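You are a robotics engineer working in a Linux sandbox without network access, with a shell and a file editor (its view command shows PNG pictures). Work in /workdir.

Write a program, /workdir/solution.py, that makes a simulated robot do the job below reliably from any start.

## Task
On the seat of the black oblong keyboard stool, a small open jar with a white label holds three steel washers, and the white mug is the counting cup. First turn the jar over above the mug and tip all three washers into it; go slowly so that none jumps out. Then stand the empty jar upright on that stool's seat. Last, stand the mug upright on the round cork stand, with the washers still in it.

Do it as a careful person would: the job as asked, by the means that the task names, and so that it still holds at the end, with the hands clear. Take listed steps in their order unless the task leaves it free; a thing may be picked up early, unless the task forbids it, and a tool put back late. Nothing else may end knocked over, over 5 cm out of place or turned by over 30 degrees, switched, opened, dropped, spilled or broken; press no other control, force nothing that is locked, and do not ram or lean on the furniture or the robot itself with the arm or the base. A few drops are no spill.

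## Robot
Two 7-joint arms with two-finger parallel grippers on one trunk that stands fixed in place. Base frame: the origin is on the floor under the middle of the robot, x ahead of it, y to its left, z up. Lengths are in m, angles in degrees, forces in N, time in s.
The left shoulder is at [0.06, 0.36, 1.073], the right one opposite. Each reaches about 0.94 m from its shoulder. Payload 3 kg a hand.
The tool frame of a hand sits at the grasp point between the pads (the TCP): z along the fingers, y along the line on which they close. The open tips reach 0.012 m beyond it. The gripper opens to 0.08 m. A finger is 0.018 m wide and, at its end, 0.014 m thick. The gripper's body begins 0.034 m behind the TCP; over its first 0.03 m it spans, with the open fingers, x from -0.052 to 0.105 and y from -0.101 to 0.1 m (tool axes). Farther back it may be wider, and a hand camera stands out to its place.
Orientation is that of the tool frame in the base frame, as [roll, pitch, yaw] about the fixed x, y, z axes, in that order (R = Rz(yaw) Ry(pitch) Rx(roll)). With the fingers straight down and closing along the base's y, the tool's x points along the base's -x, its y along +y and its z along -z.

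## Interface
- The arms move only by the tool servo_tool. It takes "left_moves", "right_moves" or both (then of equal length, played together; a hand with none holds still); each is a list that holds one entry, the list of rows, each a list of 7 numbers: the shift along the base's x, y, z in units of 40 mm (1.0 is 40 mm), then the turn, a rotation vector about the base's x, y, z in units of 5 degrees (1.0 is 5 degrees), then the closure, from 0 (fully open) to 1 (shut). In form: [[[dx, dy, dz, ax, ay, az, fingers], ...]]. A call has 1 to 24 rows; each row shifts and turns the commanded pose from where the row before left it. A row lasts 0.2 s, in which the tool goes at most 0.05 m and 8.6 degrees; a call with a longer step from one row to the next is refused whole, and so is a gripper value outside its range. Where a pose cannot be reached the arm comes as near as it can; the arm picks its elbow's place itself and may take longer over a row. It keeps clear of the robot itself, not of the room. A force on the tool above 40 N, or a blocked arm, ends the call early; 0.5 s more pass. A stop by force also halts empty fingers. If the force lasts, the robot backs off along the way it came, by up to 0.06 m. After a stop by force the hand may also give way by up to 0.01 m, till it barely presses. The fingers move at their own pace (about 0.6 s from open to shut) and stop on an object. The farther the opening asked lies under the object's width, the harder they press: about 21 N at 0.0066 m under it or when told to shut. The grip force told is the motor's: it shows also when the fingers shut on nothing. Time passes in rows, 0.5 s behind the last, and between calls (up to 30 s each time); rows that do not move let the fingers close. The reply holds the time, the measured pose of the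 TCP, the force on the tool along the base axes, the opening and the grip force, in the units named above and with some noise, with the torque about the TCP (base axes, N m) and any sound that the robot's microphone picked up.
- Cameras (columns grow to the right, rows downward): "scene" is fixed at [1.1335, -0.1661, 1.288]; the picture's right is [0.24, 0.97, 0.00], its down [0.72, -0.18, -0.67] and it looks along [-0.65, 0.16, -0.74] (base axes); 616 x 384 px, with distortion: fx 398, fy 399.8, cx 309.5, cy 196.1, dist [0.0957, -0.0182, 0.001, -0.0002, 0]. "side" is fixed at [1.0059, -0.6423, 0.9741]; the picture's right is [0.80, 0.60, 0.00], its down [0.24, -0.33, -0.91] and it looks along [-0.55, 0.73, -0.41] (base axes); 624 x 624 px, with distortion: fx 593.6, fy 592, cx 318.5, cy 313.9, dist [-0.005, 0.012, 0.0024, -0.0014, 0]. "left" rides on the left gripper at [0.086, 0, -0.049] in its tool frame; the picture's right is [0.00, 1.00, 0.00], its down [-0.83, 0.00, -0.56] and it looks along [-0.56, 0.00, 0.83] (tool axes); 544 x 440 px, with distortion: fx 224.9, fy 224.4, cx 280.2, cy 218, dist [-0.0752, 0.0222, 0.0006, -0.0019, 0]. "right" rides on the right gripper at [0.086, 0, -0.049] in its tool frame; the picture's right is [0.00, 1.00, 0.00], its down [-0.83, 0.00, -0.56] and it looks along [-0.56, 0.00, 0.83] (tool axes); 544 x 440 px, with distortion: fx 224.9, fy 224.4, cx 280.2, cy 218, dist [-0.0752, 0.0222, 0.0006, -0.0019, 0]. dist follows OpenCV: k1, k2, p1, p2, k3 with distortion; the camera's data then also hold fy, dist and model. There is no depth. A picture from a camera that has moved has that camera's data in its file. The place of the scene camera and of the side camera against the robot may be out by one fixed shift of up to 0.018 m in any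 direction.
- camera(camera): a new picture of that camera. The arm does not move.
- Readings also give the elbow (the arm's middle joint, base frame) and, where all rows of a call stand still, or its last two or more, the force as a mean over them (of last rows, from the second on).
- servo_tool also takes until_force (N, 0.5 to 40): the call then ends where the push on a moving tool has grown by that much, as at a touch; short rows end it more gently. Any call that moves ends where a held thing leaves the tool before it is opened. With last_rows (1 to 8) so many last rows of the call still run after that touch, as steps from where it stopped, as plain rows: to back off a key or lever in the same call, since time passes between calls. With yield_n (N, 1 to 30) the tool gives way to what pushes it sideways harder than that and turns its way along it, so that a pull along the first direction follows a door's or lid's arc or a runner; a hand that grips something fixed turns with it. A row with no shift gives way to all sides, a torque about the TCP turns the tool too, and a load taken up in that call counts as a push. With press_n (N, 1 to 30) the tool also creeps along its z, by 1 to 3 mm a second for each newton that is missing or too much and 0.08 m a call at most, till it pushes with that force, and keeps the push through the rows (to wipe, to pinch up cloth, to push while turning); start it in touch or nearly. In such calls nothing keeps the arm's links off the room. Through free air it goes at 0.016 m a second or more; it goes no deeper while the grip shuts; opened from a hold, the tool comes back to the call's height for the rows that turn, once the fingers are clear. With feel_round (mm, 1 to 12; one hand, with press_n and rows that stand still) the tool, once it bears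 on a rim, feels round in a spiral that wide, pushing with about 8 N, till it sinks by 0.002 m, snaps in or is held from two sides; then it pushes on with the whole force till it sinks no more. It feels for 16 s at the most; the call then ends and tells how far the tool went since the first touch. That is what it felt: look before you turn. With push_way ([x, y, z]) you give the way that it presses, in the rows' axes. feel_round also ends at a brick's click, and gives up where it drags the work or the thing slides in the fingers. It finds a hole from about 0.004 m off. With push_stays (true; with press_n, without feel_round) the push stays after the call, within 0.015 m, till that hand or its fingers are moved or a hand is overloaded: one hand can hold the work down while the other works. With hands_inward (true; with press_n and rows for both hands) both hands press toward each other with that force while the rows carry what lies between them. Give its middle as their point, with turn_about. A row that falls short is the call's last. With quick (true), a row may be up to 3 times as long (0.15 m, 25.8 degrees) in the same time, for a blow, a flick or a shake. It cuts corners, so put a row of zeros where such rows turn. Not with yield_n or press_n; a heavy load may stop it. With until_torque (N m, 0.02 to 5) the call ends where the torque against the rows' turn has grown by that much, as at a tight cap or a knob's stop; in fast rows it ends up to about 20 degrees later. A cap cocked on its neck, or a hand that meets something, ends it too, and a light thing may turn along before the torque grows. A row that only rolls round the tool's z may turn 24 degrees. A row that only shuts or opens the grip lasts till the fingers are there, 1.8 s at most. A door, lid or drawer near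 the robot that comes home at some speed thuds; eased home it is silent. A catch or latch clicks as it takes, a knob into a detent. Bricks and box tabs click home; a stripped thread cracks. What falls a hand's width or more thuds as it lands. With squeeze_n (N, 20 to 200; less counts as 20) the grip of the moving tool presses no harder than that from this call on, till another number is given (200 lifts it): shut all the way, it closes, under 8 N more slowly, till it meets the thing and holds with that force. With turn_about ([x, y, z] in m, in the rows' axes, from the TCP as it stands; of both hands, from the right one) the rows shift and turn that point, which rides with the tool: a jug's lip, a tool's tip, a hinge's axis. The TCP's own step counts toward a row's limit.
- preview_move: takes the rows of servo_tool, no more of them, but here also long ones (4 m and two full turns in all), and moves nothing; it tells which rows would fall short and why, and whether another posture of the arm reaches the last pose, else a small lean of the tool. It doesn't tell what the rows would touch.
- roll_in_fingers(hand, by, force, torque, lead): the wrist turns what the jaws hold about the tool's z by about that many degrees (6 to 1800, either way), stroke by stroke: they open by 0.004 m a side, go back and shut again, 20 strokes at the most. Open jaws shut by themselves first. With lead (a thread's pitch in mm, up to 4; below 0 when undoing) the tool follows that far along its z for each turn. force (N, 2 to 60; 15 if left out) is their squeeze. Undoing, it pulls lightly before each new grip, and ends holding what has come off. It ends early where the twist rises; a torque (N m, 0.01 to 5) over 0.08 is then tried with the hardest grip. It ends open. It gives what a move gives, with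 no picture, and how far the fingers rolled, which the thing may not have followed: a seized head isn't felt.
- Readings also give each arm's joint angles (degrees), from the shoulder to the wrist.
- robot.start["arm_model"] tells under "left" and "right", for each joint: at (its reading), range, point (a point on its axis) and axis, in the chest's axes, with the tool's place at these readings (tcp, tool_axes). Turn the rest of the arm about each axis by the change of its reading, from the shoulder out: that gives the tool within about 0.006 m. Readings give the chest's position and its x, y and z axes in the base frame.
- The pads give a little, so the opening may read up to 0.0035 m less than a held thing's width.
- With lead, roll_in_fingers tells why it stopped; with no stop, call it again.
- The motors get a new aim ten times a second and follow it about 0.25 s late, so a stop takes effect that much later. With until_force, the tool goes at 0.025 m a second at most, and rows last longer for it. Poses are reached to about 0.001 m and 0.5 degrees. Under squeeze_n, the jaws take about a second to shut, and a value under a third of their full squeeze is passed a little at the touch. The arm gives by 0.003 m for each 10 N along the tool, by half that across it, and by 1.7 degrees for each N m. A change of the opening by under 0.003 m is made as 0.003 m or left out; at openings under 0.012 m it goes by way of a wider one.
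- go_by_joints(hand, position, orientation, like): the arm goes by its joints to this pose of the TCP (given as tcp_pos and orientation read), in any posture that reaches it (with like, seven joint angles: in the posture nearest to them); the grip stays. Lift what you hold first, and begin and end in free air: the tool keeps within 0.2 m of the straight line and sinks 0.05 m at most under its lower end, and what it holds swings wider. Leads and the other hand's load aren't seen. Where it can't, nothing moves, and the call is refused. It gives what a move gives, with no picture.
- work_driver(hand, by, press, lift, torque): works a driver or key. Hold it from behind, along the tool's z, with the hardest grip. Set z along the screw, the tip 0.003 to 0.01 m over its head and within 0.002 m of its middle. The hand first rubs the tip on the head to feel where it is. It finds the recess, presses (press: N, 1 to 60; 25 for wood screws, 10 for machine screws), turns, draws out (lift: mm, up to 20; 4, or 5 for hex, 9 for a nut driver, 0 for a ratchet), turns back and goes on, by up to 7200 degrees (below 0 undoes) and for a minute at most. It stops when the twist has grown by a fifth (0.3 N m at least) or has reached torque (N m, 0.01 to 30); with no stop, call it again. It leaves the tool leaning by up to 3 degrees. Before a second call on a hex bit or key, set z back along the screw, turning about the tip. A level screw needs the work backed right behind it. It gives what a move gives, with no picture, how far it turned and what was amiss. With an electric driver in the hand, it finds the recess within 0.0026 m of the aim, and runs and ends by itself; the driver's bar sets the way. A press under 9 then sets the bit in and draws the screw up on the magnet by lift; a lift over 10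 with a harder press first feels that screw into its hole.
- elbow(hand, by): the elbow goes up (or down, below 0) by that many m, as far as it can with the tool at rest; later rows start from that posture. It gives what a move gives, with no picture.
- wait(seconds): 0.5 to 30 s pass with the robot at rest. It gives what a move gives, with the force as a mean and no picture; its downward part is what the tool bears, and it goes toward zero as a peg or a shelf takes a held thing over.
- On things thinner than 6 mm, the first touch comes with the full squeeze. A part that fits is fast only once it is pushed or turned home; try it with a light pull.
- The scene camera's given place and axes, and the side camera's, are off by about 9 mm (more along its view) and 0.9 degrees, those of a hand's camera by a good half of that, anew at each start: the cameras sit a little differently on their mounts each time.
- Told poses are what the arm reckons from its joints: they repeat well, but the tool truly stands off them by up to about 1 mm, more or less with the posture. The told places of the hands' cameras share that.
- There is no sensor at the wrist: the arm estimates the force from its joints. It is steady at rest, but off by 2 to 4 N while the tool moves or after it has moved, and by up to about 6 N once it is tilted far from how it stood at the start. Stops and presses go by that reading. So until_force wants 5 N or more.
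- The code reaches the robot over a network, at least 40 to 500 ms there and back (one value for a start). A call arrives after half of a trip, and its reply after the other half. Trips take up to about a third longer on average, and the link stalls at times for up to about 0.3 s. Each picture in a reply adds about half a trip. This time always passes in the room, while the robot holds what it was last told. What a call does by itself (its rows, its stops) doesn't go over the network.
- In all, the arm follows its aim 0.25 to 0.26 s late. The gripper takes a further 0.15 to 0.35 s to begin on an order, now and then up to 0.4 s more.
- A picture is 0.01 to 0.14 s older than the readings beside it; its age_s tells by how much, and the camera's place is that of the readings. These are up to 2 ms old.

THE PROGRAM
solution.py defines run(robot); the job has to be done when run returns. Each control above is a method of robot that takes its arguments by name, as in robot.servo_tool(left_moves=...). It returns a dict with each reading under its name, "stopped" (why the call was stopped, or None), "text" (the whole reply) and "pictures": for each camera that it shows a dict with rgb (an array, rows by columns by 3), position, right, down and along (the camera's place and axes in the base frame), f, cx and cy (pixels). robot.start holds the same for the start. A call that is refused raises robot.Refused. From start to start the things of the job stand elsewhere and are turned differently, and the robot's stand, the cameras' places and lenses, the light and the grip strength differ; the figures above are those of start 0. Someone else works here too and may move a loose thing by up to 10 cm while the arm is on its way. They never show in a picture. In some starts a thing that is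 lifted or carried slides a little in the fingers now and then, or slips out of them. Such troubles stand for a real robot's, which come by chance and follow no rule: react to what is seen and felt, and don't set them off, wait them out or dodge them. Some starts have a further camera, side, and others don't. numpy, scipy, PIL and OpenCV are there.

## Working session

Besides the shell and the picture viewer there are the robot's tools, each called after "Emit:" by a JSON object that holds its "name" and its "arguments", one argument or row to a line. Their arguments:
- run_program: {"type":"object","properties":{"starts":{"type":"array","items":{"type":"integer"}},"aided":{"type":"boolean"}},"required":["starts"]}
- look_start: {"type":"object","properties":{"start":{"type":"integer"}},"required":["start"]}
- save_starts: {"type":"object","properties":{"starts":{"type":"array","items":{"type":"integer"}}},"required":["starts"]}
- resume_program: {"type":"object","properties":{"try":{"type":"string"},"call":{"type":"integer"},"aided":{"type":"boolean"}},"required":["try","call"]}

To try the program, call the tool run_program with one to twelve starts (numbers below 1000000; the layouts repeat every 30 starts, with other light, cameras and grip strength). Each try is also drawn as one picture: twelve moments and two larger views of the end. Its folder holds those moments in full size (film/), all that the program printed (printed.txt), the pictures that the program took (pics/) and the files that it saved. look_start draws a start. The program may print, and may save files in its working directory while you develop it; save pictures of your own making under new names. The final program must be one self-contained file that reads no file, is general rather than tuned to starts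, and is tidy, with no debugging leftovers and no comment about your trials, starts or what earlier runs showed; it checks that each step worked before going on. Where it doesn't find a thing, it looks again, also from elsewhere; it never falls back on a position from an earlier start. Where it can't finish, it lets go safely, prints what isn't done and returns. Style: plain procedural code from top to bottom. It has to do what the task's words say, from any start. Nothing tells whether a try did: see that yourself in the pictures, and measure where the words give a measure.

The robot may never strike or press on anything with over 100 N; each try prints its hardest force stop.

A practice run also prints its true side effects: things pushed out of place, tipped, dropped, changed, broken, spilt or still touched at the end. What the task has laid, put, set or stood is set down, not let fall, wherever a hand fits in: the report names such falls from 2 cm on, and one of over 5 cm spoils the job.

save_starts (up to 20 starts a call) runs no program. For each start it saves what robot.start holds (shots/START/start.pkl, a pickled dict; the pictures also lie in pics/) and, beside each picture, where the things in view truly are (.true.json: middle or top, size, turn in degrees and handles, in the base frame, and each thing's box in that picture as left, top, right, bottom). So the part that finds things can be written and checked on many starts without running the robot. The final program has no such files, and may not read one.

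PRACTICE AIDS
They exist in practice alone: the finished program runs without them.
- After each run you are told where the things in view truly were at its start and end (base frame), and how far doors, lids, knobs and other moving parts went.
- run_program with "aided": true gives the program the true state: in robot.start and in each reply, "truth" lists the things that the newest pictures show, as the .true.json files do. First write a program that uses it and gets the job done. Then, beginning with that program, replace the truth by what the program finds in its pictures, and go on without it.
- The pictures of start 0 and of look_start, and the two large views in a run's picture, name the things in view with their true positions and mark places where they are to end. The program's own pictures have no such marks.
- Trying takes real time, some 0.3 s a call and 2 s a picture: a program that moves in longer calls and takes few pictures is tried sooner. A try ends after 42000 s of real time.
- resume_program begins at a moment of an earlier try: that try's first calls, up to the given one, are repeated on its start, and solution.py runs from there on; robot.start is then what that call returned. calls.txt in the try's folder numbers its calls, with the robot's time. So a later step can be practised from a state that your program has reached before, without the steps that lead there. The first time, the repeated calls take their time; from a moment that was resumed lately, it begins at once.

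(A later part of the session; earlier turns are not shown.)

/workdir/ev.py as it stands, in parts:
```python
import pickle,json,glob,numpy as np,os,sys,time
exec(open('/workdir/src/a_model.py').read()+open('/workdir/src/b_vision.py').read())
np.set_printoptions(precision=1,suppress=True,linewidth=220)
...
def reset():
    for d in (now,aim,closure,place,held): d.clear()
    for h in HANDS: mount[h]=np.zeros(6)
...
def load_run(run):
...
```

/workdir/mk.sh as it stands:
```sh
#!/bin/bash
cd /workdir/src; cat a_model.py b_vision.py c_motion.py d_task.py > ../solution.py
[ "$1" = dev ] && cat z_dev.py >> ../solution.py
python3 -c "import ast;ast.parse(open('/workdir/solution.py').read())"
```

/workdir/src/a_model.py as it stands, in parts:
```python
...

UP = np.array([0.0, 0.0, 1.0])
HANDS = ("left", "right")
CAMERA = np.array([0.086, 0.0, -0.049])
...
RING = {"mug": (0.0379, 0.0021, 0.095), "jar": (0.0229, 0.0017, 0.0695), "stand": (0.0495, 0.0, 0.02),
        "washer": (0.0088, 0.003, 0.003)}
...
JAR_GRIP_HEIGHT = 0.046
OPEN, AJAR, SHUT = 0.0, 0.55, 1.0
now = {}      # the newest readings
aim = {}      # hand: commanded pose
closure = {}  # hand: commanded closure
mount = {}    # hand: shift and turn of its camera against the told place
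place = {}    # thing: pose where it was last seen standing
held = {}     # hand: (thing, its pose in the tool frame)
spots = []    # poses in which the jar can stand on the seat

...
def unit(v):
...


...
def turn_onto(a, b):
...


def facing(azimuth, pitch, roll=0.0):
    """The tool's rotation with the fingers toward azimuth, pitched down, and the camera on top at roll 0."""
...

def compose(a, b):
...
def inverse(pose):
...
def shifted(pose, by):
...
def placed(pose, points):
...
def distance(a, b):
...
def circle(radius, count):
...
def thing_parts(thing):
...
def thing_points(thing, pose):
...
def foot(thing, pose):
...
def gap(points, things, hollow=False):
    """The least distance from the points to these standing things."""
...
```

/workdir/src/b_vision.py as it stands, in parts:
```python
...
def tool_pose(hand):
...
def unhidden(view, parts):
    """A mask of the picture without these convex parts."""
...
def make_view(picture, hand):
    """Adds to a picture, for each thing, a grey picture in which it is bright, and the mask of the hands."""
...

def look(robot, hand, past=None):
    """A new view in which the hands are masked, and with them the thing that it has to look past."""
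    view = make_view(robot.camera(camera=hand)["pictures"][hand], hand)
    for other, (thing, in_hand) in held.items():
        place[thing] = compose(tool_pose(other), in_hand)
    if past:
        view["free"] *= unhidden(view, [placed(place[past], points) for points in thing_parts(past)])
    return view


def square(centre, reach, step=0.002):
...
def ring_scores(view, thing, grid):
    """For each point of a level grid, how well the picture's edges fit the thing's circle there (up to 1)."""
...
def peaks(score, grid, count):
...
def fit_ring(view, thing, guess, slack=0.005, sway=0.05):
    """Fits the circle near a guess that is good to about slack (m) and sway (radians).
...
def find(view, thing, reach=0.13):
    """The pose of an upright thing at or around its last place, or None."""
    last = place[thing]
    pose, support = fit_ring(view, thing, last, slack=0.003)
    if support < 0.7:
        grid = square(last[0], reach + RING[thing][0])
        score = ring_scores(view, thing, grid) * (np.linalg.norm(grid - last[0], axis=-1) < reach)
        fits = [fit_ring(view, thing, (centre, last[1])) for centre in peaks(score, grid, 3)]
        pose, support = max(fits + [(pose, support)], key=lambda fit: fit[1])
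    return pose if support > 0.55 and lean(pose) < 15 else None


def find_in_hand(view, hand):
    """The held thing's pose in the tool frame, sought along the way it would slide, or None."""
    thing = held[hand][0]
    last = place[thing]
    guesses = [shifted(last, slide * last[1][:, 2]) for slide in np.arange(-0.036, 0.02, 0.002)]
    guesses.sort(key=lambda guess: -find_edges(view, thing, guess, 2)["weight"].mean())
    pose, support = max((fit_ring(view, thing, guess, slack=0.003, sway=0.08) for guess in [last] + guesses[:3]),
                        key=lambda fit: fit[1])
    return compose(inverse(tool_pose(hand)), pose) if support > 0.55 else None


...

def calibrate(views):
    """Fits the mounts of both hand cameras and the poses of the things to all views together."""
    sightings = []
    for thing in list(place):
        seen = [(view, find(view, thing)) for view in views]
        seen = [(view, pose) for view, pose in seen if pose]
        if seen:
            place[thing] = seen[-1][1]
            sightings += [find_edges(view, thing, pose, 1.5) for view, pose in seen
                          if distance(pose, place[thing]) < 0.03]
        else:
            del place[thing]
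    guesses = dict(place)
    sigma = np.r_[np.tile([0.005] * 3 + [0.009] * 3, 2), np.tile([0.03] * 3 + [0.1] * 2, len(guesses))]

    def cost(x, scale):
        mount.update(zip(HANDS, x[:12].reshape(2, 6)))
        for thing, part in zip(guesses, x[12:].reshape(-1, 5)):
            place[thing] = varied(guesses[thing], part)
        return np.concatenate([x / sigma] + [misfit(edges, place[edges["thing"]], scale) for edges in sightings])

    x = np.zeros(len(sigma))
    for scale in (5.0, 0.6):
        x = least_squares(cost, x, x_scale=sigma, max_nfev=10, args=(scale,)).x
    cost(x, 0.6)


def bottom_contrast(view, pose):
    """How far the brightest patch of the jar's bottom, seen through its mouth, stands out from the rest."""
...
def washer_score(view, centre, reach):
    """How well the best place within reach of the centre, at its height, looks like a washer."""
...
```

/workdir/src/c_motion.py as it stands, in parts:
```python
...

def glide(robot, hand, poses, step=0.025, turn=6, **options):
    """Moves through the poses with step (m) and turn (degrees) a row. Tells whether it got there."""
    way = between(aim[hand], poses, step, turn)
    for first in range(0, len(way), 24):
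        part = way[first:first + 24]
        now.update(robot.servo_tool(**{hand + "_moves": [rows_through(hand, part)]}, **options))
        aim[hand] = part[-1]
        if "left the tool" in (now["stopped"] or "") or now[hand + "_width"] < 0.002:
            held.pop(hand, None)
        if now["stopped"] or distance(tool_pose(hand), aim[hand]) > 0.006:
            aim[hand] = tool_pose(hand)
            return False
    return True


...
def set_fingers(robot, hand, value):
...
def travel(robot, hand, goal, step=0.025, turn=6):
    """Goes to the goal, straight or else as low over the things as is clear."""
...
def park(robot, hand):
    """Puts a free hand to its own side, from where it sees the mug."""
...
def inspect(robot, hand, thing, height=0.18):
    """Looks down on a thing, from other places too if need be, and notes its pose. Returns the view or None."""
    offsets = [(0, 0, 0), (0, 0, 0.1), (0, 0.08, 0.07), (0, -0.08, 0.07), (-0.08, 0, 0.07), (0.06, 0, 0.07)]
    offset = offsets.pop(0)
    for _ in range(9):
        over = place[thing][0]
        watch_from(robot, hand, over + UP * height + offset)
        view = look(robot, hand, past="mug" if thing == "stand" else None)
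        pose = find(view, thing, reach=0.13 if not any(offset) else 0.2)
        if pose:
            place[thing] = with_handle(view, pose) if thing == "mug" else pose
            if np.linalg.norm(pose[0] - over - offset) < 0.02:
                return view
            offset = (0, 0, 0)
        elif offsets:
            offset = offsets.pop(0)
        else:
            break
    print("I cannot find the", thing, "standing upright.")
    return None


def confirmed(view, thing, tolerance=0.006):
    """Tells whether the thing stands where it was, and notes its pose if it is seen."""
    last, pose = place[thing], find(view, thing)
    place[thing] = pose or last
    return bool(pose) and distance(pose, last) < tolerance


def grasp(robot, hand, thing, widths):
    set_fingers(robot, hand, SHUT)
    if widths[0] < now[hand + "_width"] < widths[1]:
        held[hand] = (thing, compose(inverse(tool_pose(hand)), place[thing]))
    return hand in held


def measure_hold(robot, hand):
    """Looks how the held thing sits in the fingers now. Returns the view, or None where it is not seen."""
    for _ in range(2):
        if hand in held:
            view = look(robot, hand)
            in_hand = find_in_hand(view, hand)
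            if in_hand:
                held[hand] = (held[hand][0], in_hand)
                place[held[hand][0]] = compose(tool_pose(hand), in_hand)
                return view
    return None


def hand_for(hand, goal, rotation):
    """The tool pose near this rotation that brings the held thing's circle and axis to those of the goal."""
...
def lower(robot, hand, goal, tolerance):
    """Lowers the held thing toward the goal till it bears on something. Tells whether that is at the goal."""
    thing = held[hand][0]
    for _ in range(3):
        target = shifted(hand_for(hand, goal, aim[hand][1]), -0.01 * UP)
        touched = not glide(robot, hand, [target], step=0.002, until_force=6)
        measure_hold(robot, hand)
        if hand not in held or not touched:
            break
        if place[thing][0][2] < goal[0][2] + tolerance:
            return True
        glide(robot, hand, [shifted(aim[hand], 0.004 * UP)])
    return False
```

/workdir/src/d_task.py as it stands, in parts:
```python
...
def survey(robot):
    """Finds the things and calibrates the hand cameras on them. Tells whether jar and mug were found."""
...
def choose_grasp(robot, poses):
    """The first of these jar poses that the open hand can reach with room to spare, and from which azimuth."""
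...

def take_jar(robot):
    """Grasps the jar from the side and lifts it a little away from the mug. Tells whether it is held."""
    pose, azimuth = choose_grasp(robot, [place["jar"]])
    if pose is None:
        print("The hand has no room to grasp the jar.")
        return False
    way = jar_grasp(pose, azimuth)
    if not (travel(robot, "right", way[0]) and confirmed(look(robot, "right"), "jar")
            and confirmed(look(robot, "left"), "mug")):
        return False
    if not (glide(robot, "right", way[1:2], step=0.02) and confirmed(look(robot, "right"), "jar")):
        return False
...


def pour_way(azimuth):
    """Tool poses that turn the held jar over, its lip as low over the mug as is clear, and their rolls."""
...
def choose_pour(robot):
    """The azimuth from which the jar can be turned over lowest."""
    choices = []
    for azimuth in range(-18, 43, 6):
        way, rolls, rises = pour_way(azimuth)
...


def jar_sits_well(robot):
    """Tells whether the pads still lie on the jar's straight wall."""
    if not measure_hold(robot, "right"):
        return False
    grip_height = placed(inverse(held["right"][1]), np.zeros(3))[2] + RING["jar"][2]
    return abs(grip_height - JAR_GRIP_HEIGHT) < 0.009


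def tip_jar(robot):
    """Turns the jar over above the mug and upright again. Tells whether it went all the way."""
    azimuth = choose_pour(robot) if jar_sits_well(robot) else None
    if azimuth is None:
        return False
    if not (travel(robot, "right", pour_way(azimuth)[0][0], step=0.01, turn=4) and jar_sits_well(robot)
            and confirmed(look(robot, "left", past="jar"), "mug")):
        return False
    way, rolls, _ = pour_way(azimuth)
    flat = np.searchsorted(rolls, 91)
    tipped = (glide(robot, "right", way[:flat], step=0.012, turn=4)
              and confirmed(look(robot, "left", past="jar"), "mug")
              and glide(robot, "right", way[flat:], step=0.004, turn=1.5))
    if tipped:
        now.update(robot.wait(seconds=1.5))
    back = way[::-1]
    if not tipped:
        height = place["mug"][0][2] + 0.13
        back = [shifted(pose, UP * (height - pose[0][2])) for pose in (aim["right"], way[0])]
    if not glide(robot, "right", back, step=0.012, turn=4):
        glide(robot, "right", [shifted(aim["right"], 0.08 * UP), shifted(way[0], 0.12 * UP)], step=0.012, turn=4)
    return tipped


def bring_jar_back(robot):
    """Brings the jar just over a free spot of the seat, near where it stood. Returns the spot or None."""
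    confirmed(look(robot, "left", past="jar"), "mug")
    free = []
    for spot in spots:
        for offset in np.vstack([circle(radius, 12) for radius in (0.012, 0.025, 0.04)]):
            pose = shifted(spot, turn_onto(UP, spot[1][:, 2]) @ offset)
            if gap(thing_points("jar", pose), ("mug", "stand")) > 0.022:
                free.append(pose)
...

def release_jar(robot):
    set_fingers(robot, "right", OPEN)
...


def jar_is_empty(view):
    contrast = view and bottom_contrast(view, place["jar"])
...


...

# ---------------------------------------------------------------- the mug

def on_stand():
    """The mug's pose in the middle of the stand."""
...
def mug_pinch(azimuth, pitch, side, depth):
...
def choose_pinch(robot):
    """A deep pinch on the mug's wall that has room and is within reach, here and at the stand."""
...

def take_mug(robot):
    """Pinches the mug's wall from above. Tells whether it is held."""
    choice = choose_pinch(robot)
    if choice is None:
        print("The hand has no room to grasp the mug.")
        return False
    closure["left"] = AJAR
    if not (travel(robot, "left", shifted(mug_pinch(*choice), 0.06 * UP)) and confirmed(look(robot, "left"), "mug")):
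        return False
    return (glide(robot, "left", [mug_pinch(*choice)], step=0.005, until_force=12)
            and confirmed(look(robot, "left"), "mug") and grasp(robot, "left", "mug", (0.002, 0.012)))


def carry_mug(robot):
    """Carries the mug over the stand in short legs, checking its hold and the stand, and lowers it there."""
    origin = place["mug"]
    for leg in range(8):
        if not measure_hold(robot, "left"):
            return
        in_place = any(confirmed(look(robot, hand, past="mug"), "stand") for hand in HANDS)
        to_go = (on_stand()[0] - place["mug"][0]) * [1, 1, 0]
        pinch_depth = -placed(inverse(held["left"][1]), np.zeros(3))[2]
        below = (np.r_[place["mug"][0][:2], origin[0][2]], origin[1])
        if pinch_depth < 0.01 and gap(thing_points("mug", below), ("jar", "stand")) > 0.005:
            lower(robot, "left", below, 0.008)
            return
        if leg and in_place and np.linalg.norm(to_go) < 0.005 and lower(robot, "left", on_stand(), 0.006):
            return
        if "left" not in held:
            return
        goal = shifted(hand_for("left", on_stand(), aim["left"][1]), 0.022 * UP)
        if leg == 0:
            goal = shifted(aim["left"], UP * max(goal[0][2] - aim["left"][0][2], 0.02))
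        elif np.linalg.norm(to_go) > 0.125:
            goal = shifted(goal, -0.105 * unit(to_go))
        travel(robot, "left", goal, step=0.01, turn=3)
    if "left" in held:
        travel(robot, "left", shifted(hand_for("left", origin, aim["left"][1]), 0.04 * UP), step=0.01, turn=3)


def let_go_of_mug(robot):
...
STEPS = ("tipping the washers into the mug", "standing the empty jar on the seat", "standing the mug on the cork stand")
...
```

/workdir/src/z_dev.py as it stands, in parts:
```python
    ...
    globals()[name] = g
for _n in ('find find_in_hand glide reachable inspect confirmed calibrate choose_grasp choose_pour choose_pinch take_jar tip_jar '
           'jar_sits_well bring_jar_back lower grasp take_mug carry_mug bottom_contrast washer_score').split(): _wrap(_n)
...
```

View /workdir/v/m.png

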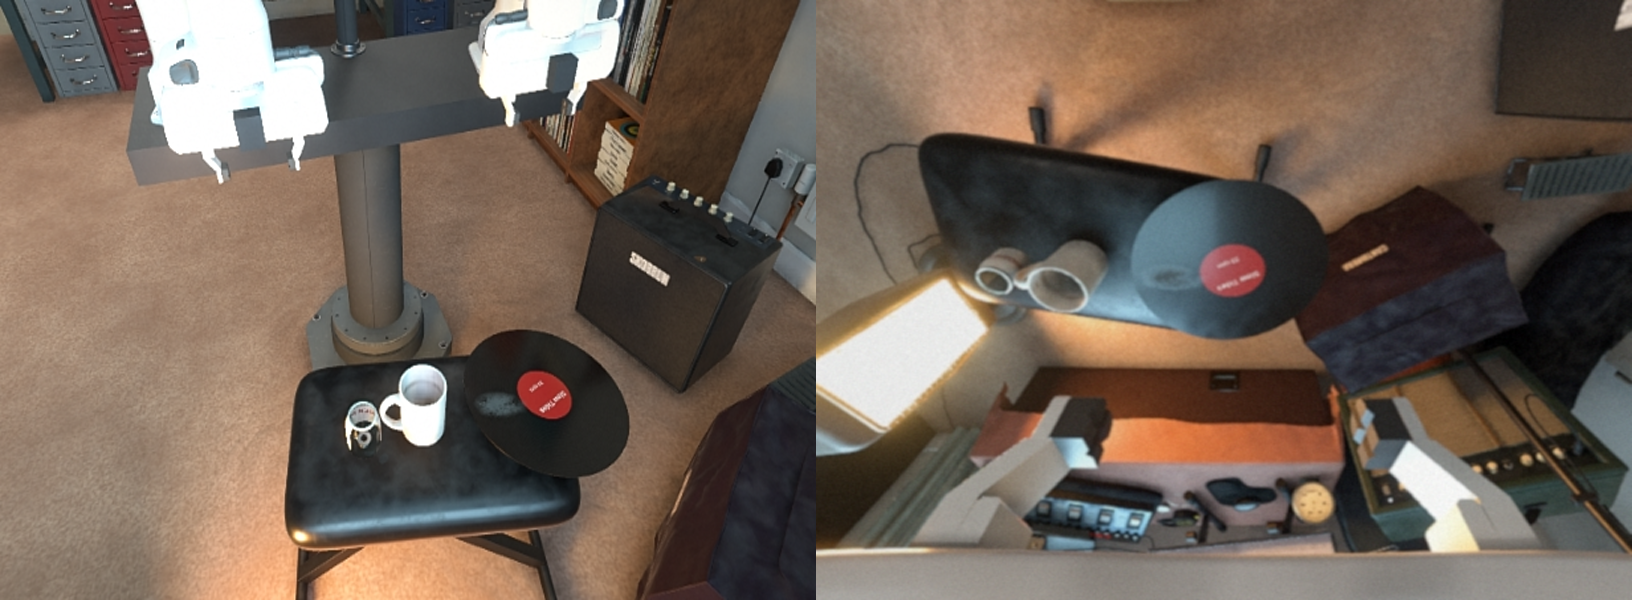

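```bash
cd /workdir && for s in 10 19 9; do echo == $s; grep -v 'joints allow' runs/011_start$s/log.txt | sed 's/  */ /g'| awk '/grasp right jar/{f=1} f' | grep -e find_in_hand -e 'servo_tool.*right' -e TEXT -e 'grasp r' -e sits | cut -c1-130 | head -22; done
```

```text
== 10
45.5 grasp right jar [0.052,0.062] -> True
45.5 servo_tool 33 right [0.6533, -0.2259, 0.5346] w 0.0542 F [0.5, 2.3, -2.8] q [-5.9, 80.7, 7.3, 88.6, 121.6, 59.1, 8.2]
47.8 find_in_hand view:right right -> P[0.0064, 0.0019, 0.0049]z[0.97, -0.04, -0.25]
47.8 jar_sits_well -> False
47.8 TEXT preview_move 36 every row is in reach
47.8 find_in_hand view:right right -> P[0.0063, 0.002, 0.0049]z[0.97, -0.04, -0.26]
47.8 TEXT servo_tool 38 stopped in row 3 (right hand): the held thing left the tool; the commanded pose is now the measured one
47.8 servo_tool 38 right [0.6371, -0.2354, 0.5508] w 0.0 F [0.1, 1.1, 0.1] q [-8.2, 77.2, 7.6, 94.6, 120.5, 61.4, 8.2]
51.2 servo_tool 39 right [0.6371, -0.2355, 0.5508] w 0.0798 F [0.1, 1.2, 0.2] q [-8.2, 77.2, 7.6, 94.6, 120.5, 61.4, 8.2]
52.7 servo_tool 40 right [0.5934, -0.2899, 0.6503] w 0.0798 F [0.5, 2.5, -0.9] q [-15.0, 57.9, 6.5, 117.2, 116.4, 64.8, 6.9]
55.5 servo_tool 41 right [0.634, -0.2585, 0.7178] w 0.0798 F [-0.5, 0.3, -0.5] q [-0.7, 43.1, 8.9, 115.5, 129.9, 24.7, 17.5]
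62.8 servo_tool 47 right [0.6397, -0.239, 0.6233] w 0.0798 F [-0.2, 0.8, 0.6] q [3.3, 58.3, 6.1, 104.1, 135.9, 27.9, 11.8]
64.2 TEXT preview_move 49 every row is in reach
64.2 servo_tool 50 right [0.6208, -0.2654, 0.6129] w 0.0798 F [0.5, 2.3, -0.5] q [-9.2, 64.6, 5.3, 108.3, 120.9, 62.4, 4.6]
66.5 servo_tool 53 right [0.628, -0.2587, 0.5325] w 0.0798 F [-0.7, 1.1, 0.3] q [-7.1, 78.7, 4.3, 94.0, 121.5, 62.9, 5.0]
68.7 servo_tool 55 right [0.667, -0.2118, 0.5093] w 0.0798 F [-0.4, 1.1, -1.3] q [-2.6, 86.0, 6.6, 80.6, 123.3, 57.1, 8.7]
72.3 servo_tool 57 right [0.6673, -0.212, 0.5095] w 0.0563 F [-0.3, 0.7, -1.4] q [-2.6, 86.0, 6.6, 80.6, 123.3, 57.1, 8.6]
74.7 grasp right jar [0.052,0.062] -> True
74.7 servo_tool 58 right [0.6657, -0.2242, 0.5336] w 0.0563 F [0.6, 1.9, -2.4] q [-4.3, 81.3, 6.6, 86.2, 122.5, 57.8, 8.2]
76.5 find_in_hand view:right right -> P[0.0235, 0.0039, -0.0036]z[0.95, 0.04, -0.32]
76.5 jar_sits_well -> True
76.5 TEXT preview_move 60 every row is in reach
== 19
54.9 grasp right jar [0.052,0.062] -> True
54.9 servo_tool 33 right [0.6494, -0.1728, 0.5346] w 0.0523 F [-0.9, -0.5, 0.5] q [11.8, 80.2, -3.9, 89.5, 136.7, 66.0, 13.7]
57.5 find_in_hand view:right right -> P[0.0082, 0.0011, 0.0013]z[0.96, 0.11, -0.24]
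57.5 jar_sits_well -> False
57.5 TEXT preview_move 36 every row is in reach
57.5 find_in_hand view:right right -> P[0.0051, -0.0002, 0.0042]z[0.96, -0.0, -0.27]
57.5 servo_tool 38 right [0.6369, -0.1831, 0.5526] w 0.0523 F [-0.2, -0.6, 0.1] q [10.6, 76.3, -3.8, 95.6, 136.0, 68.3, 12.4]
61.7 TEXT servo_tool 39 stopped in row 12 (right hand): the force on the tool changed by as much as was asked; the commanded pose 
61.7 servo_tool 39 right [0.6373, -0.1829, 0.533] w 0.0523 F [-0.5, -1.5, 1.2] q [11.1, 79.9, -4.3, 92.0, 136.5, 68.5, 12.7]
64.9 find_in_hand view:right right -> P[0.0046, -0.0004, 0.0047]z[0.97, -0.01, -0.26]
64.9 servo_tool 41 right [0.6372, -0.1829, 0.533] w 0.08 F [-0.6, -1.5, 1.2] q [11.1, 79.9, -4.3, 92.0, 136.5, 68.5, 12.7]
67.0 servo_tool 42 right [0.5924, -0.2378, 0.6327] w 0.08 F [-1.9, 0.0, -1.2] q [7.3, 60.4, -7.0, 116.9, 131.2, 74.2, 10.0]
70.1 servo_tool 43 right [0.6314, -0.2157, 0.7167] w 0.08 F [-1.6, -1.5, -0.6] q [20.6, 43.3, -7.4, 116.1, 135.3, 30.7, 26.1]
76.7 servo_tool 47 right [0.62, -0.1955, 0.6201] w 0.08 F [-1.0, -0.8, -0.7] q [22.3, 57.8, -7.1, 107.3, 144.1, 34.6, 19.4]
78.4 TEXT preview_move 49 every row is in reach
78.4 servo_tool 50 right [0.5858, -0.2412, 0.6124] w 0.08 F [-0.7, -1.1, 0.3] q [9.9, 63.8, -9.3, 115.5, 133.1, 76.7, 8.9]
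81.4 servo_tool 53 right [0.5923, -0.234, 0.5316] w 0.08 F [-1.5, -1.9, 0.6] q [9.3, 77.8, -7.9, 101.4, 135.1, 76.0, 8.7]
84.6 servo_tool 55 right [0.6302, -0.1885, 0.5124] w 0.08 F [-1.3, -1.7, 1.7] q [12.3, 83.1, -5.8, 89.8, 138.0, 69.6, 11.8]
88.6 servo_tool 57 right [0.6301, -0.1889, 0.5124] w 0.0558 F [-1.4, -1.7, 1.7] q [12.3, 83.1, -5.9, 89.8, 138.0, 69.6, 11.8]
91.1 grasp right jar [0.052,0.062] -> True
91.1 servo_tool 58 right [0.6284, -0.2004, 0.537] w 0.0555 F [-2.3, 0.1, -0.8] q [11.4, 78.4, -6.2, 95.3, 136.6, 70.6, 11.5]
93.2 find_in_hand view:right right -> P[0.0238, -0.0, -0.0013]z[0.91, 0.0, -0.42]
== 9
44.2 grasp right jar [0.052,0.062] -> True
44.2 servo_tool 33 right [0.6496, -0.1259, 0.5369] w 0.0563 F [-1.2, 0.5, -0.8] q [19.2, 80.9, -5.7, 88.1, 144.0, 66.0, 13.9]
46.0 find_in_hand view:right right -> P[0.0224, -0.0002, -0.0027]z[0.96, 0.02, -0.28]
46.0 jar_sits_well -> True
46.0 TEXT preview_move 35 every row is in reach
46.0 servo_tool 36 right [0.6885, -0.1245, 0.5727] w 0.0558 F [-0.1, -0.8, 0.7] q [-12.0, 85.4, 30.4, 89.4, 163.1, 56.7, -28.6]
50.7 find_in_hand view:right right -> P[0.0221, -0.0002, -0.0028]z[0.96, -0.0, -0.29]
50.7 jar_sits_well -> True
50.7 servo_tool 39 right [0.6792, -0.0599, 0.6144] w 0.0555 F [0.4, -0.5, 0.6] q [-19.6, 91.3, 44.6, 92.2, 163.5, 55.7, -131.7]
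56.8 servo_tool 40 right [0.6771, -0.0538, 0.6151] w 0.0555 F [0.9, -0.1, 0.4] q [-19.7, 92.0, 45.4, 92.1, 163.5, 55.9, -136.6]
57.6 servo_tool 42 right [0.668, -0.0333, 0.6148] w 0.0555 F [1.0, -0.2, 0.5] q [-15.1, 91.3, 43.2, 92.1, 163.7, 61.7, -163.5]
63.2 TEXT servo_tool 43 heard: thud
63.2 servo_tool 43 right [0.65, -0.0173, 0.6223] w 0.0555 F [0.0, 0.4, 0.8] q [-10.0, 88.2, 39.3, 95.2, 164.2, 70.0, -188.6]
68.7 servo_tool 44 right [0.6417, -0.0104, 0.6232] w 0.0555 F [0.0, -0.3, -0.3] q [-7.1, 87.8, 37.2, 95.6, 164.0, 75.0, -201.1]
73.8 servo_tool 46 right [0.682, -0.0706, 0.6119] w 0.0555 F [0.4, 0.2, 0.6] q [-22.1, 92.9, 45.7, 92.0, 161.6, 54.6, -126.0]
79.2 servo_tool 47 right [0.6894, -0.1241, 0.5692] w 0.0555 F [0.1, -0.1, 1.6] q [-22.6, 94.1, 40.5, 87.3, 155.6, 52.0, -39.1]
84.0 TEXT preview_move 49 every row is in reach
84.0 find_in_hand view:right right -> P[0.0166, -0.0002, -0.0009]z[0.96, 0.01, -0.29]
84.0 servo_tool 51 right [0.6381, -0.1347, 0.5415] w 0.0555 F [1.8, 1.9, 0.7] q [-18.2, 87.7, 30.3, 87.5, 117.2, 41.4, -8.2]
87.6 find_in_hand view:right right -> P[0.0106, -0.0002, 0.0017]z[0.96, 0.01, -0.27]
87.6 TEXT servo_tool 53 stopped in row 10 (right hand): the force on the tool changed by as much as was asked; the commanded pose 
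87.6 servo_tool 53 right [0.6383, -0.135, 0.5253] w 0.0555 F [0.5, 0.0, 2.6] q [-17.3, 90.6, 29.4, 84.2, 114.9, 43.1, -6.5]
```

```bash
cd /workdir && cat > t11.py <<'E'
from ev import *
def stray(view, things):
    seat=foot('mug',place['mug'])
    grid=square(seat+0.002*UP,0.2,0.001)
    v=dict(view); v['free']=view['free']*unhidden(view,[placed(place[t],p) for t in things for p in thing_parts(t)])
    s=ring_scores(v,'washer',grid); d=np.abs(grid-seat); s=s*((d[...,0]<0.1)&(d[...,1]<0.18))
    return float(s.max()),grid.reshape(-1,3)[s.argmax()]
for run in sorted(glob.glob('runs/011_*'))+glob.glob('runs/009_*'):
    run=run[5:]; V=load_run(run); L=open(f'runs/{run}/log.txt').read().split('\n'); out=[]; pos=[]
    for l in L:
        if ' picture ' in l: n=int(l.split()[2])
        if 'washer_score' in l or ('inspect' in l and ' jar' in l):
            v=V[n]; mount.update(v['r']['mount']); place.update(v['r']['place'])
            for t in ('mug','jar'):
                p=find(v,t)
                if p: place[t]=p
            s,p=stray(v,place); out.append(f"{v['hand'][0]}{s:.2f}")
            if v['hand']=='right': pos.append(round(stray(v,['mug','stand'])[0],2))
    print(run,out,pos)
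E
python3 t11.py
```

```text
011_start10 ['l0.19', 'r0.17', 'l0.18', 'r0.18', 'l0.16', 'r0.19'] [0.79, 0.29, 0.21]
011_start12 ['l0.17', 'r0.17', 'l0.15', 'r0.16'] [0.79, 0.23]
011_start13 ['l0.30', 'r0.15', 'l0.33', 'r0.16'] [0.8, 0.21]
011_start14 ['l0.16', 'r0.17', 'l0.15', 'r0.16'] [0.76, 0.21]
011_start15 ['l0.20', 'r0.17', 'l0.21', 'r0.15'] [0.8, 0.23]
011_start16 ['l0.17', 'r0.15', 'l0.16', 'r0.13'] [0.8, 0.23]
011_start17 ['l0.31', 'r0.16', 'l0.27', 'r0.18'] [0.8, 0.23]
011_start18 ['l0.15', 'r0.15', 'l0.15', 'r0.16'] [0.8, 0.22]
011_start19 ['l0.19', 'r0.15', 'l0.14', 'r0.15', 'l0.16', 'r0.15'] [0.79, 0.78, 0.22]
011_start3 ['l0.17', 'r0.16', 'l0.28', 'r0.19', 'l0.27', 'r0.17', 'l0.29', 'r0.19'] [0.79, 0.2, 0.18, 0.23]
011_start5 ['l0.26', 'r0.33', 'l0.26', 'r0.34'] [0.8, 0.34]
011_start9 ['l0.19', 'r0.16', 'l0.17', 'r0.15'] [0.8, 0.24]
009_start7 ['l0.15', 'r0.17', 'l0.14', 'r0.15'] [0.79, 0.23]
009_start0 ['l0.17', 'r0.17', 'l0.16', 'r0.17'] [0.8, 0.24]
```

```bash
cd /workdir && cp -r src src_011 && python3 - <<'E'
import re
def sub(f,a,b,n=1):
    s=open(f).read(); assert s.count(a)==n,(f,a,s.count(a)); open(f,'w').write(s.replace(a,b))
A,B,C,D='src/a_model.py','src/b_vision.py','src/c_motion.py','src/d_task.py'
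sub(A,'''UP = np.array([0.0, 0.0, 1.0])
''','''STEPS = ("tipping the washers into the mug", "standing the empty jar on the seat", "standing the mug on the stand")
UP = np.array([0.0, 0.0, 1.0])
''')
sub(A,'''place = {}    # thing: pose where it was last seen standing
held = {}     # hand: (thing, its pose in the tool frame)
''','''place = {}    # thing: pose in which it was last seen
stood = {}    # thing: pose in which it was last grasped
held = {}     # hand: (thing, its pose in the tool frame)
skew = {}     # hand: what has to be added to the held thing's place as its camera sees it
''')
sub(B,'''def look(robot, hand, past=None):
    """A new view in which the hands are masked, and with them the thing that it has to look past."""
    view = make_view(robot.camera(camera=hand)["pictures"][hand], hand)
    for other, (thing, in_hand) in held.items():
        place[thing] = compose(tool_pose(other), in_hand)
    if past:
        view["free"] *= unhidden(view, [placed(place[past], points) for points in thing_parts(past)])
    return view
''','''def look(robot, hand):
    view = make_view(robot.camera(camera=hand)["pictures"][hand], hand)
    for other, (thing, in_hand) in held.items():
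        place[thing] = compose(tool_pose(other), in_hand)
    return view


def past(view, *things):
    """The view with these things masked too."""
    parts = [placed(place[thing], points) for thing in things for points in thing_parts(thing)]
    return dict(view, free=view["free"] * unhidden(view, parts))
''')
sub(B,'''    if support < 0.7:
        grid = square(last[0], reach + RING[thing][0])
        score = ring_scores(view, thing, grid) * (np.linalg.norm(grid - last[0], axis=-1) < reach)
        fits = [fit_ring(view, thing, (centre, last[1])) for centre in peaks(score, grid, 3)]
        pose, support = max(fits + [(pose, support)], key=lambda fit: fit[1])
''','''    for rise in (0, RING["stand"][2], -RING["stand"][2]) if thing == "mug" else (0,):
        if support < 0.7:
            grid = square(last[0] + rise * UP, reach + RING[thing][0])
            score = ring_scores(view, thing, grid) * (np.linalg.norm(grid - last[0], axis=-1) < reach)
            fits = [fit_ring(view, thing, (centre, last[1])) for centre in peaks(score, grid, 3)]
            pose, support = max(fits + [(pose, support)], key=lambda fit: fit[1])
''')
sub(B,'''    thing = held[hand][0]
    last = place[thing]
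    guesses''','''    thing, in_hand = held[hand]
    last = compose(tool_pose(hand), shifted(in_hand, -skew[hand]))
    guesses''')
sub(B,"return compose(inverse(tool_pose(hand)), pose) if support > 0.55 else None","return shifted(compose(inverse(tool_pose(hand)), pose), skew[hand]) if support > 0.55 else None")

sub(C,'''def glide(robot''','''def below(hand):
    """The pose under the held thing, as high as it stood before."""
    thing, in_hand = held[hand]
    return np.r_[compose(tool_pose(hand), in_hand)[0][:2], stood[thing][0][2]], stood[thing][1]


def glide(robot''')
sub(C,'''        if "left the tool" in (now["stopped"] or "") or now[hand + "_width"] < 0.002:
            held.pop(hand, None)
''','''        if hand in held and ("left the tool" in (now["stopped"] or "") or now[hand + "_width"] < 0.002):
            print("The", held[hand][0], "has slipped out of the fingers.")
            place[held[hand][0]] = below(hand)
            del held[hand]
''')
sub(C,'''        view = look(robot, hand, past="mug" if thing == "stand" else None)
        pose = find(view, thing, reach=0.13 if not any(offset) else 0.2)
''','''        view = look(robot, hand)
        pose = find(past(view, "mug") if thing == "stand" else view, thing, reach=0.2 if any(offset) else 0.13)
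''')
sub(C,'''def confirmed(view, thing, tolerance=0.006):
    """Tells whether the thing stands where it was, and notes its pose if it is seen."""
    last, pose = place[thing], find(view, thing)
    place[thing] = pose or last
    return bool(pose) and distance(pose, last) < tolerance
''','''def note(view, thing):
    """Notes the thing's pose if the view shows it, and tells whether it does."""
    pose = find(view, thing)
    place[thing] = pose or place[thing]
    return bool(pose)


def confirmed(view, thing):
    """Notes the thing's pose and tells whether it is seen where it was."""
    last = place[thing]
    return note(view, thing) and distance(place[thing], last) < 0.006
''')
sub(C,'''        held[hand] = (thing, compose(inverse(tool_pose(hand)), place[thing]))
    return hand in held''','''        held[hand] = (thing, compose(inverse(tool_pose(hand)), place[thing]))
        stood[thing], skew[hand] = place[thing], np.zeros(3)
    return hand in held''')
sub(C,"aim[hand][1]), -0.01 * UP)","aim[hand][1]), -0.015 * UP)")
s=open(C).read().rstrip()+'''


def lower_to_touch(robot, hand):
    """Lowers a thing that is still held straight down, onto whatever is under it."""
    if hand in held:
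        height = compose(tool_pose(hand), held[hand][1])[0][2] - below(hand)[0][2]
        glide(robot, hand, [shifted(aim[hand], -(height + 0.02) * UP)], step=0.002, until_force=6)

'''
open(C,'w').write(s+'\n')
s=open(D).read()
s=s.replace('look(robot, "left", past="jar")','past(look(robot, "left"), "jar")')
head=s[:s.index('def jar_sits_well')]
mid=s[s.index('# ---------------------------------------------------------------- the mug'):s.index('def take_mug')]
head=head.replace('''    calibrate(views)
    return "mug" in place and "jar" in place
''','''    calibrate(views)
    if "mug" not in place or "jar" not in place:
        return False
    spots.extend([place["jar"], (foot("mug", place["mug"]) + RING["jar"][2] * UP, place["mug"][1])])
    return True
''').replace('range(-18, 43, 6)','range(-18, 61, 6)')
jar='''def jar_sits_well(robot):
    """Tells whether the pads still lie on the jar's straight wall."""
    measure_hold(robot, "right")
    if "right" not in held or now["right_width"] < 0.054:
        return False
    grip_height = placed(inverse(held["right"][1]), np.zeros(3))[2] + RING["jar"][2]
    return abs(grip_height - JAR_GRIP_HEIGHT) < 0.009


def tip_jar(robot):
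    """Turns the jar over above the mug and upright again. Tells whether it went all the way."""
    azimuth = choose_pour(robot)
    if azimuth is None:
        print("The jar cannot be turned over above the mug from here.")
        return False
    if not (travel(robot, "right", pour_way(azimuth)[0][0], step=0.01, turn=4) and jar_sits_well(robot)
            and confirmed(past(look(robot, "left"), "jar"), "mug")):
        return False
    way, rolls, _ = pour_way(azimuth)
    flat = np.searchsorted(rolls, 91)
    tipped = (glide(robot, "right", way[:flat], step=0.012, turn=4)
              and confirmed(past(look(robot, "left"), "jar"), "mug")
              and glide(robot, "right", way[flat:], step=0.004, turn=1.5))
    if tipped:
        now.update(robot.wait(seconds=1.5))
    back = way[::-1]
    if not tipped:
        height = place["mug"][0][2] + 0.13
        back = [shifted(pose, UP * (height - pose[0][2])) for pose in (aim["right"], way[0])]
    if not glide(robot, "right", back, step=0.012, turn=4):
        glide(robot, "right", [shifted(aim["right"], 0.08 * UP), shifted(way[0], 0.12 * UP)], step=0.012, turn=4)
    return tipped


def choose_spot(robot):
    """A free place for the jar near one where a thing has stood, and the azimuth from which to reach it."""
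    offsets = np.vstack([np.zeros(3)] + [circle(radius, 12) for radius in (0.012, 0.025, 0.04)])
    for spot in spots:
        around = [shifted(spot, turn_onto(UP, spot[1][:, 2]) @ offset) for offset in offsets]
        room = np.array([gap(thing_points("jar", pose), ("mug", "stand")) for pose in around])
        order = np.argsort(2 * np.linalg.norm(offsets, axis=1) - np.minimum(room, 0.04))
        pose, azimuth = choose_grasp(robot, [around[k] for k in order if room[k] > 0.022][:8])
        if pose:
            return pose, azimuth
    return None, None


def bring_jar_back(robot):
    """Brings a held jar just over a free place of the seat. Returns that place or None."""
    if "right" not in held:
        return None
    note(past(look(robot, "left"), "jar"), "mug")
    spot, azimuth = choose_spot(robot)
    measure_hold(robot, "right")
    if spot is None or "right" not in held:
        return None
    over = shifted(hand_for("right", spot, facing(azimuth, 16)), 0.02 * UP)
    return spot if travel(robot, "right", over, step=0.01, turn=4) else None


def jar_is_empty(view):
    contrast = view and bottom_contrast(view, place["jar"])
    return contrast is not None and contrast < 0.4


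def pour_out(robot):
    """Tips the held jar till it looks empty or has to be grasped anew. Returns the place under it or None."""
    spot = below("right")
    for _ in range(3):
        if not jar_sits_well(robot):
            break
        tipped = tip_jar(robot)
        spot = bring_jar_back(robot)
        if not tipped or spot is None or jar_is_empty(measure_hold(robot, "right")):
            break
    return spot


def let_go_of_jar(robot, spot=None):
    """Sets a held jar down on the seat and takes the open hand away."""
    for _ in range(3):
        spot = spot or bring_jar_back(robot)
        if spot and "right" in held and lower(robot, "right", spot, 0.015):
            break
        spot = None
    else:
        lower_to_touch(robot, "right")
    if closure["right"] != OPEN:
        release_jar(robot)


def empty_jar(robot):
    """Tips the jar out over the mug and sets it down. Tells whether it is seen standing empty."""
    for _ in range(8):
        if inspect(robot, "left", "mug") is None:
            return False
        park(robot, "left")
        view = inspect(robot, "right", "jar")
        if view is None or jar_is_empty(view):
            park(robot, "right")
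            return view is not None
        spots.append(place["jar"])
        let_go_of_jar(robot, pour_out(robot) if take_jar(robot) else None)
        park(robot, "right")
    return False


def washers_are_in_mug(robot):
    """Tells whether washers are seen in the mug and none on the seat around it."""
    for height in (0.18, 0.15):
        view = inspect(robot, "left", "mug", height)
        if view is None:
            return False
        bottom = foot("mug", place["mug"])
        if (washer_score(view, bottom + 0.009 * UP, 0.026) > 0.3
                and washer_score(past(view, "mug", "jar"), bottom, 0.18) < 0.6):
            return True
    return False


'''
rel=s[s.index('def release_jar'):s.index('def jar_is_empty')]
head=head.replace('def take_jar',rel+'def take_jar')
tail='''def take_mug(robot):
    """Pinches the mug's wall from above. Tells whether it is held."""
    choice = choose_pinch(robot)
    if choice is None:
        print("The hand has no room to grasp the mug.")
        return False
    closure["left"] = AJAR
    if not (travel(robot, "left", shifted(mug_pinch(*choice), 0.06 * UP)) and confirmed(look(robot, "left"), "mug")
            and glide(robot, "left", [mug_pinch(*choice)], step=0.005, until_force=12)
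            and confirmed(look(robot, "left"), "mug") and grasp(robot, "left", "mug", (0.002, 0.012))):
        return False
    # From this close the camera sees only part of the rim, so it is set right while the mug's place is known.
    seen = find_in_hand(look(robot, "left"), "left")
    if seen and distance(seen, held["left"][1]) < 0.01:
        skew["left"] = held["left"][1][0] - seen[0]
    return True


def carry_mug(robot):
    """Carries the mug to the stand in short legs, checking its hold and the stand before each.

    A mug that has slid too far is lowered on the way. Tells whether it stands on something."""
    for leg in range(8):
        if not measure_hold(robot, "left"):
            return False
        in_place = any(confirmed(past(look(robot, hand), "mug"), "stand") for hand in HANDS)
        to_go = (on_stand()[0] - place["mug"][0]) * [1, 1, 0]
        pinch_depth = -placed(inverse(held["left"][1]), np.zeros(3))[2]
        if pinch_depth < 0.012 and gap(thing_points("mug", below("left")), ("jar", "stand")) > 0.005:
            return lower(robot, "left", below("left"), 0.008)
        if leg and in_place and np.linalg.norm(to_go) < 0.005 and lower(robot, "left", on_stand(), 0.006):
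            return True
        if "left" not in held:
            return False
        goal = shifted(hand_for("left", on_stand(), aim["left"][1]), 0.022 * UP)
        if leg == 0:
            goal = shifted(aim["left"], UP * max(goal[0][2] - aim["left"][0][2], 0.02))
        elif np.linalg.norm(to_go) > 0.125:
            goal = shifted(goal, -0.105 * unit(to_go))
        travel(robot, "left", goal, step=0.01, turn=3)
    return False


def let_go_of_mug(robot, standing=False):
    """Takes the hand off the mug, after setting it back on the seat if it still hangs in the fingers."""
    if "left" in held and not standing:
        travel(robot, "left", shifted(hand_for("left", stood["mug"], aim["left"][1]), 0.04 * UP), step=0.01, turn=3)
        lower_to_touch(robot, "left")
    if closure["left"] == SHUT:
        set_fingers(robot, "left", AJAR)
    if closure["left"] == AJAR:
        glide(robot, "left", [shifted(aim["left"], 0.07 * UP)], step=0.012)
        closure["left"] = OPEN


def find_stand(robot):
    """Looks for the stand at its last place and then on both sides of the mug."""
    seat = foot("mug", place["mug"])
    guesses = [place["stand"]] if "stand" in place else []
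    for guess in guesses + [(seat + [0, y, RING["stand"][2]], np.eye(3)) for y in (0.16, -0.04)]:
        place["stand"] = guess
        if inspect(robot, "left", "stand", height=0.27):
            return True
    del place["stand"]
    return False


def mug_is_on_stand():
    return "stand" in place and distance(place["mug"], on_stand()) < 0.012


def stand_mug(robot):
    """Stands the mug on the cork stand. Tells whether it is seen there once the hand is clear."""
    for _ in range(8):
        if inspect(robot, "left", "mug") is None:
            return False
        view = past(look(robot, "right"), "mug")
        note(view, "jar")
        if mug_is_on_stand():
            note(view, "stand")
        if not (mug_is_on_stand() or find_stand(robot)):
            return False
        if mug_is_on_stand():
            park(robot, "left")
            if confirmed(look(robot, "left"), "mug"):
                return True
        else:
            let_go_of_mug(robot, standing=take_mug(robot) and carry_mug(robot))
    return False


# ---------------------------------------------------------------- the job

def do_steps(robot, done):
    """Works through the steps and marks in done those that are seen to hold."""
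    if not survey(robot):
        print("I cannot find the jar and the mug.")
        return
    done[1] = empty_jar(robot)
    done[0] = done[1] and washers_are_in_mug(robot)
    done[2] = done[0] and stand_mug(robot)
    park(robot, "left")
    if done[2] and not note(look(robot, "right"), "jar"):
        done[1] = inspect(robot, "right", "jar") is not None
        park(robot, "right")


def run(robot):
    for store in (now, place, held, spots):
        store.clear()
    now.update(robot.start)
    for hand in HANDS:
        aim[hand], closure[hand], mount[hand] = tool_pose(hand), OPEN, np.zeros(6)
    done = [False] * len(STEPS)
    try:
        do_steps(robot, done)
    except robot.Refused as refusal:
        print("A call was refused:", refusal)
        let_go_of_jar(robot)
        let_go_of_mug(robot)
    undone = [step for step, holds in zip(STEPS, done) if not holds]
    print("Not done: " + "; ".join(undone) + "." if undone else "All done.")
'''
open(D,'w').write(head+jar+mid+tail)
sub('src/z_dev.py',"inspect confirmed calibrate","inspect confirmed note choose_spot washers_are_in_mug lower_to_touch calibrate")
E
sed -i "s/for d in (now,aim,closure,place,held): d.clear()/for d in (now,aim,closure,place,held): d.clear()\n    skew.update(left=np.zeros(3),right=np.zeros(3))/" ev.py
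./mk.sh dev; python3 -m pyflakes solution.py 2>&1 | head; awk 'length>120' solution.py | head -20
```

```text
python3.13: No module named pyflakes
    boxes += [((-0.023, 0.023), (-0.101, 0.101), (-0.064, -0.034)), ((-0.032, 0.032), (-0.104, 0.104), (-0.125, -0.064)),
    if isinstance(x, tuple) and len(x) == 2 and isinstance(x[1], np.ndarray) and x[1].shape == (3, 3): return f'P{_f(x[0])}z{_f(x[1][:,2].round(2))}'
        r = f(*a, **k); _log('  ' * (name in ('find', 'glide', 'reachable')), name, *map(_f, a), *[f'{n}={_f(v)}' for n, v in k.items()], '->', _f(r))
        if name == 'calibrate': _log('mount', *[_f(m) for m in mount.values()], *[f'{t} {((place[t][0] - _T[t]) * 1000).round(1)}' for t in place if t in _T])
for _n in ('find find_in_hand glide reachable inspect confirmed note choose_spot washers_are_in_mug lower_to_touch calibrate choose_grasp choose_pour choose_pinch take_jar tip_jar '
           'jar_sits_well bring_jar_back lower grasp take_mug carry_mug bottom_contrast washer_score').split(): _wrap(_n)
                _SH.append({**{a: b for a, b in now.items() if a != 'arm_model'}, **r, 'tag': str(len(_SH)), 'mount': dict(mount), 'place': dict(place), 'held': dict(held)}); _log('picture', len(_SH) - 1, k['camera'])
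                    _log('        ', name, s.n, h, r[h + '_tcp_pos'], 'w', r[h + '_width'], 'F', r[h + '_contact_force'], 'q', r[h + '_joint angles'])
```

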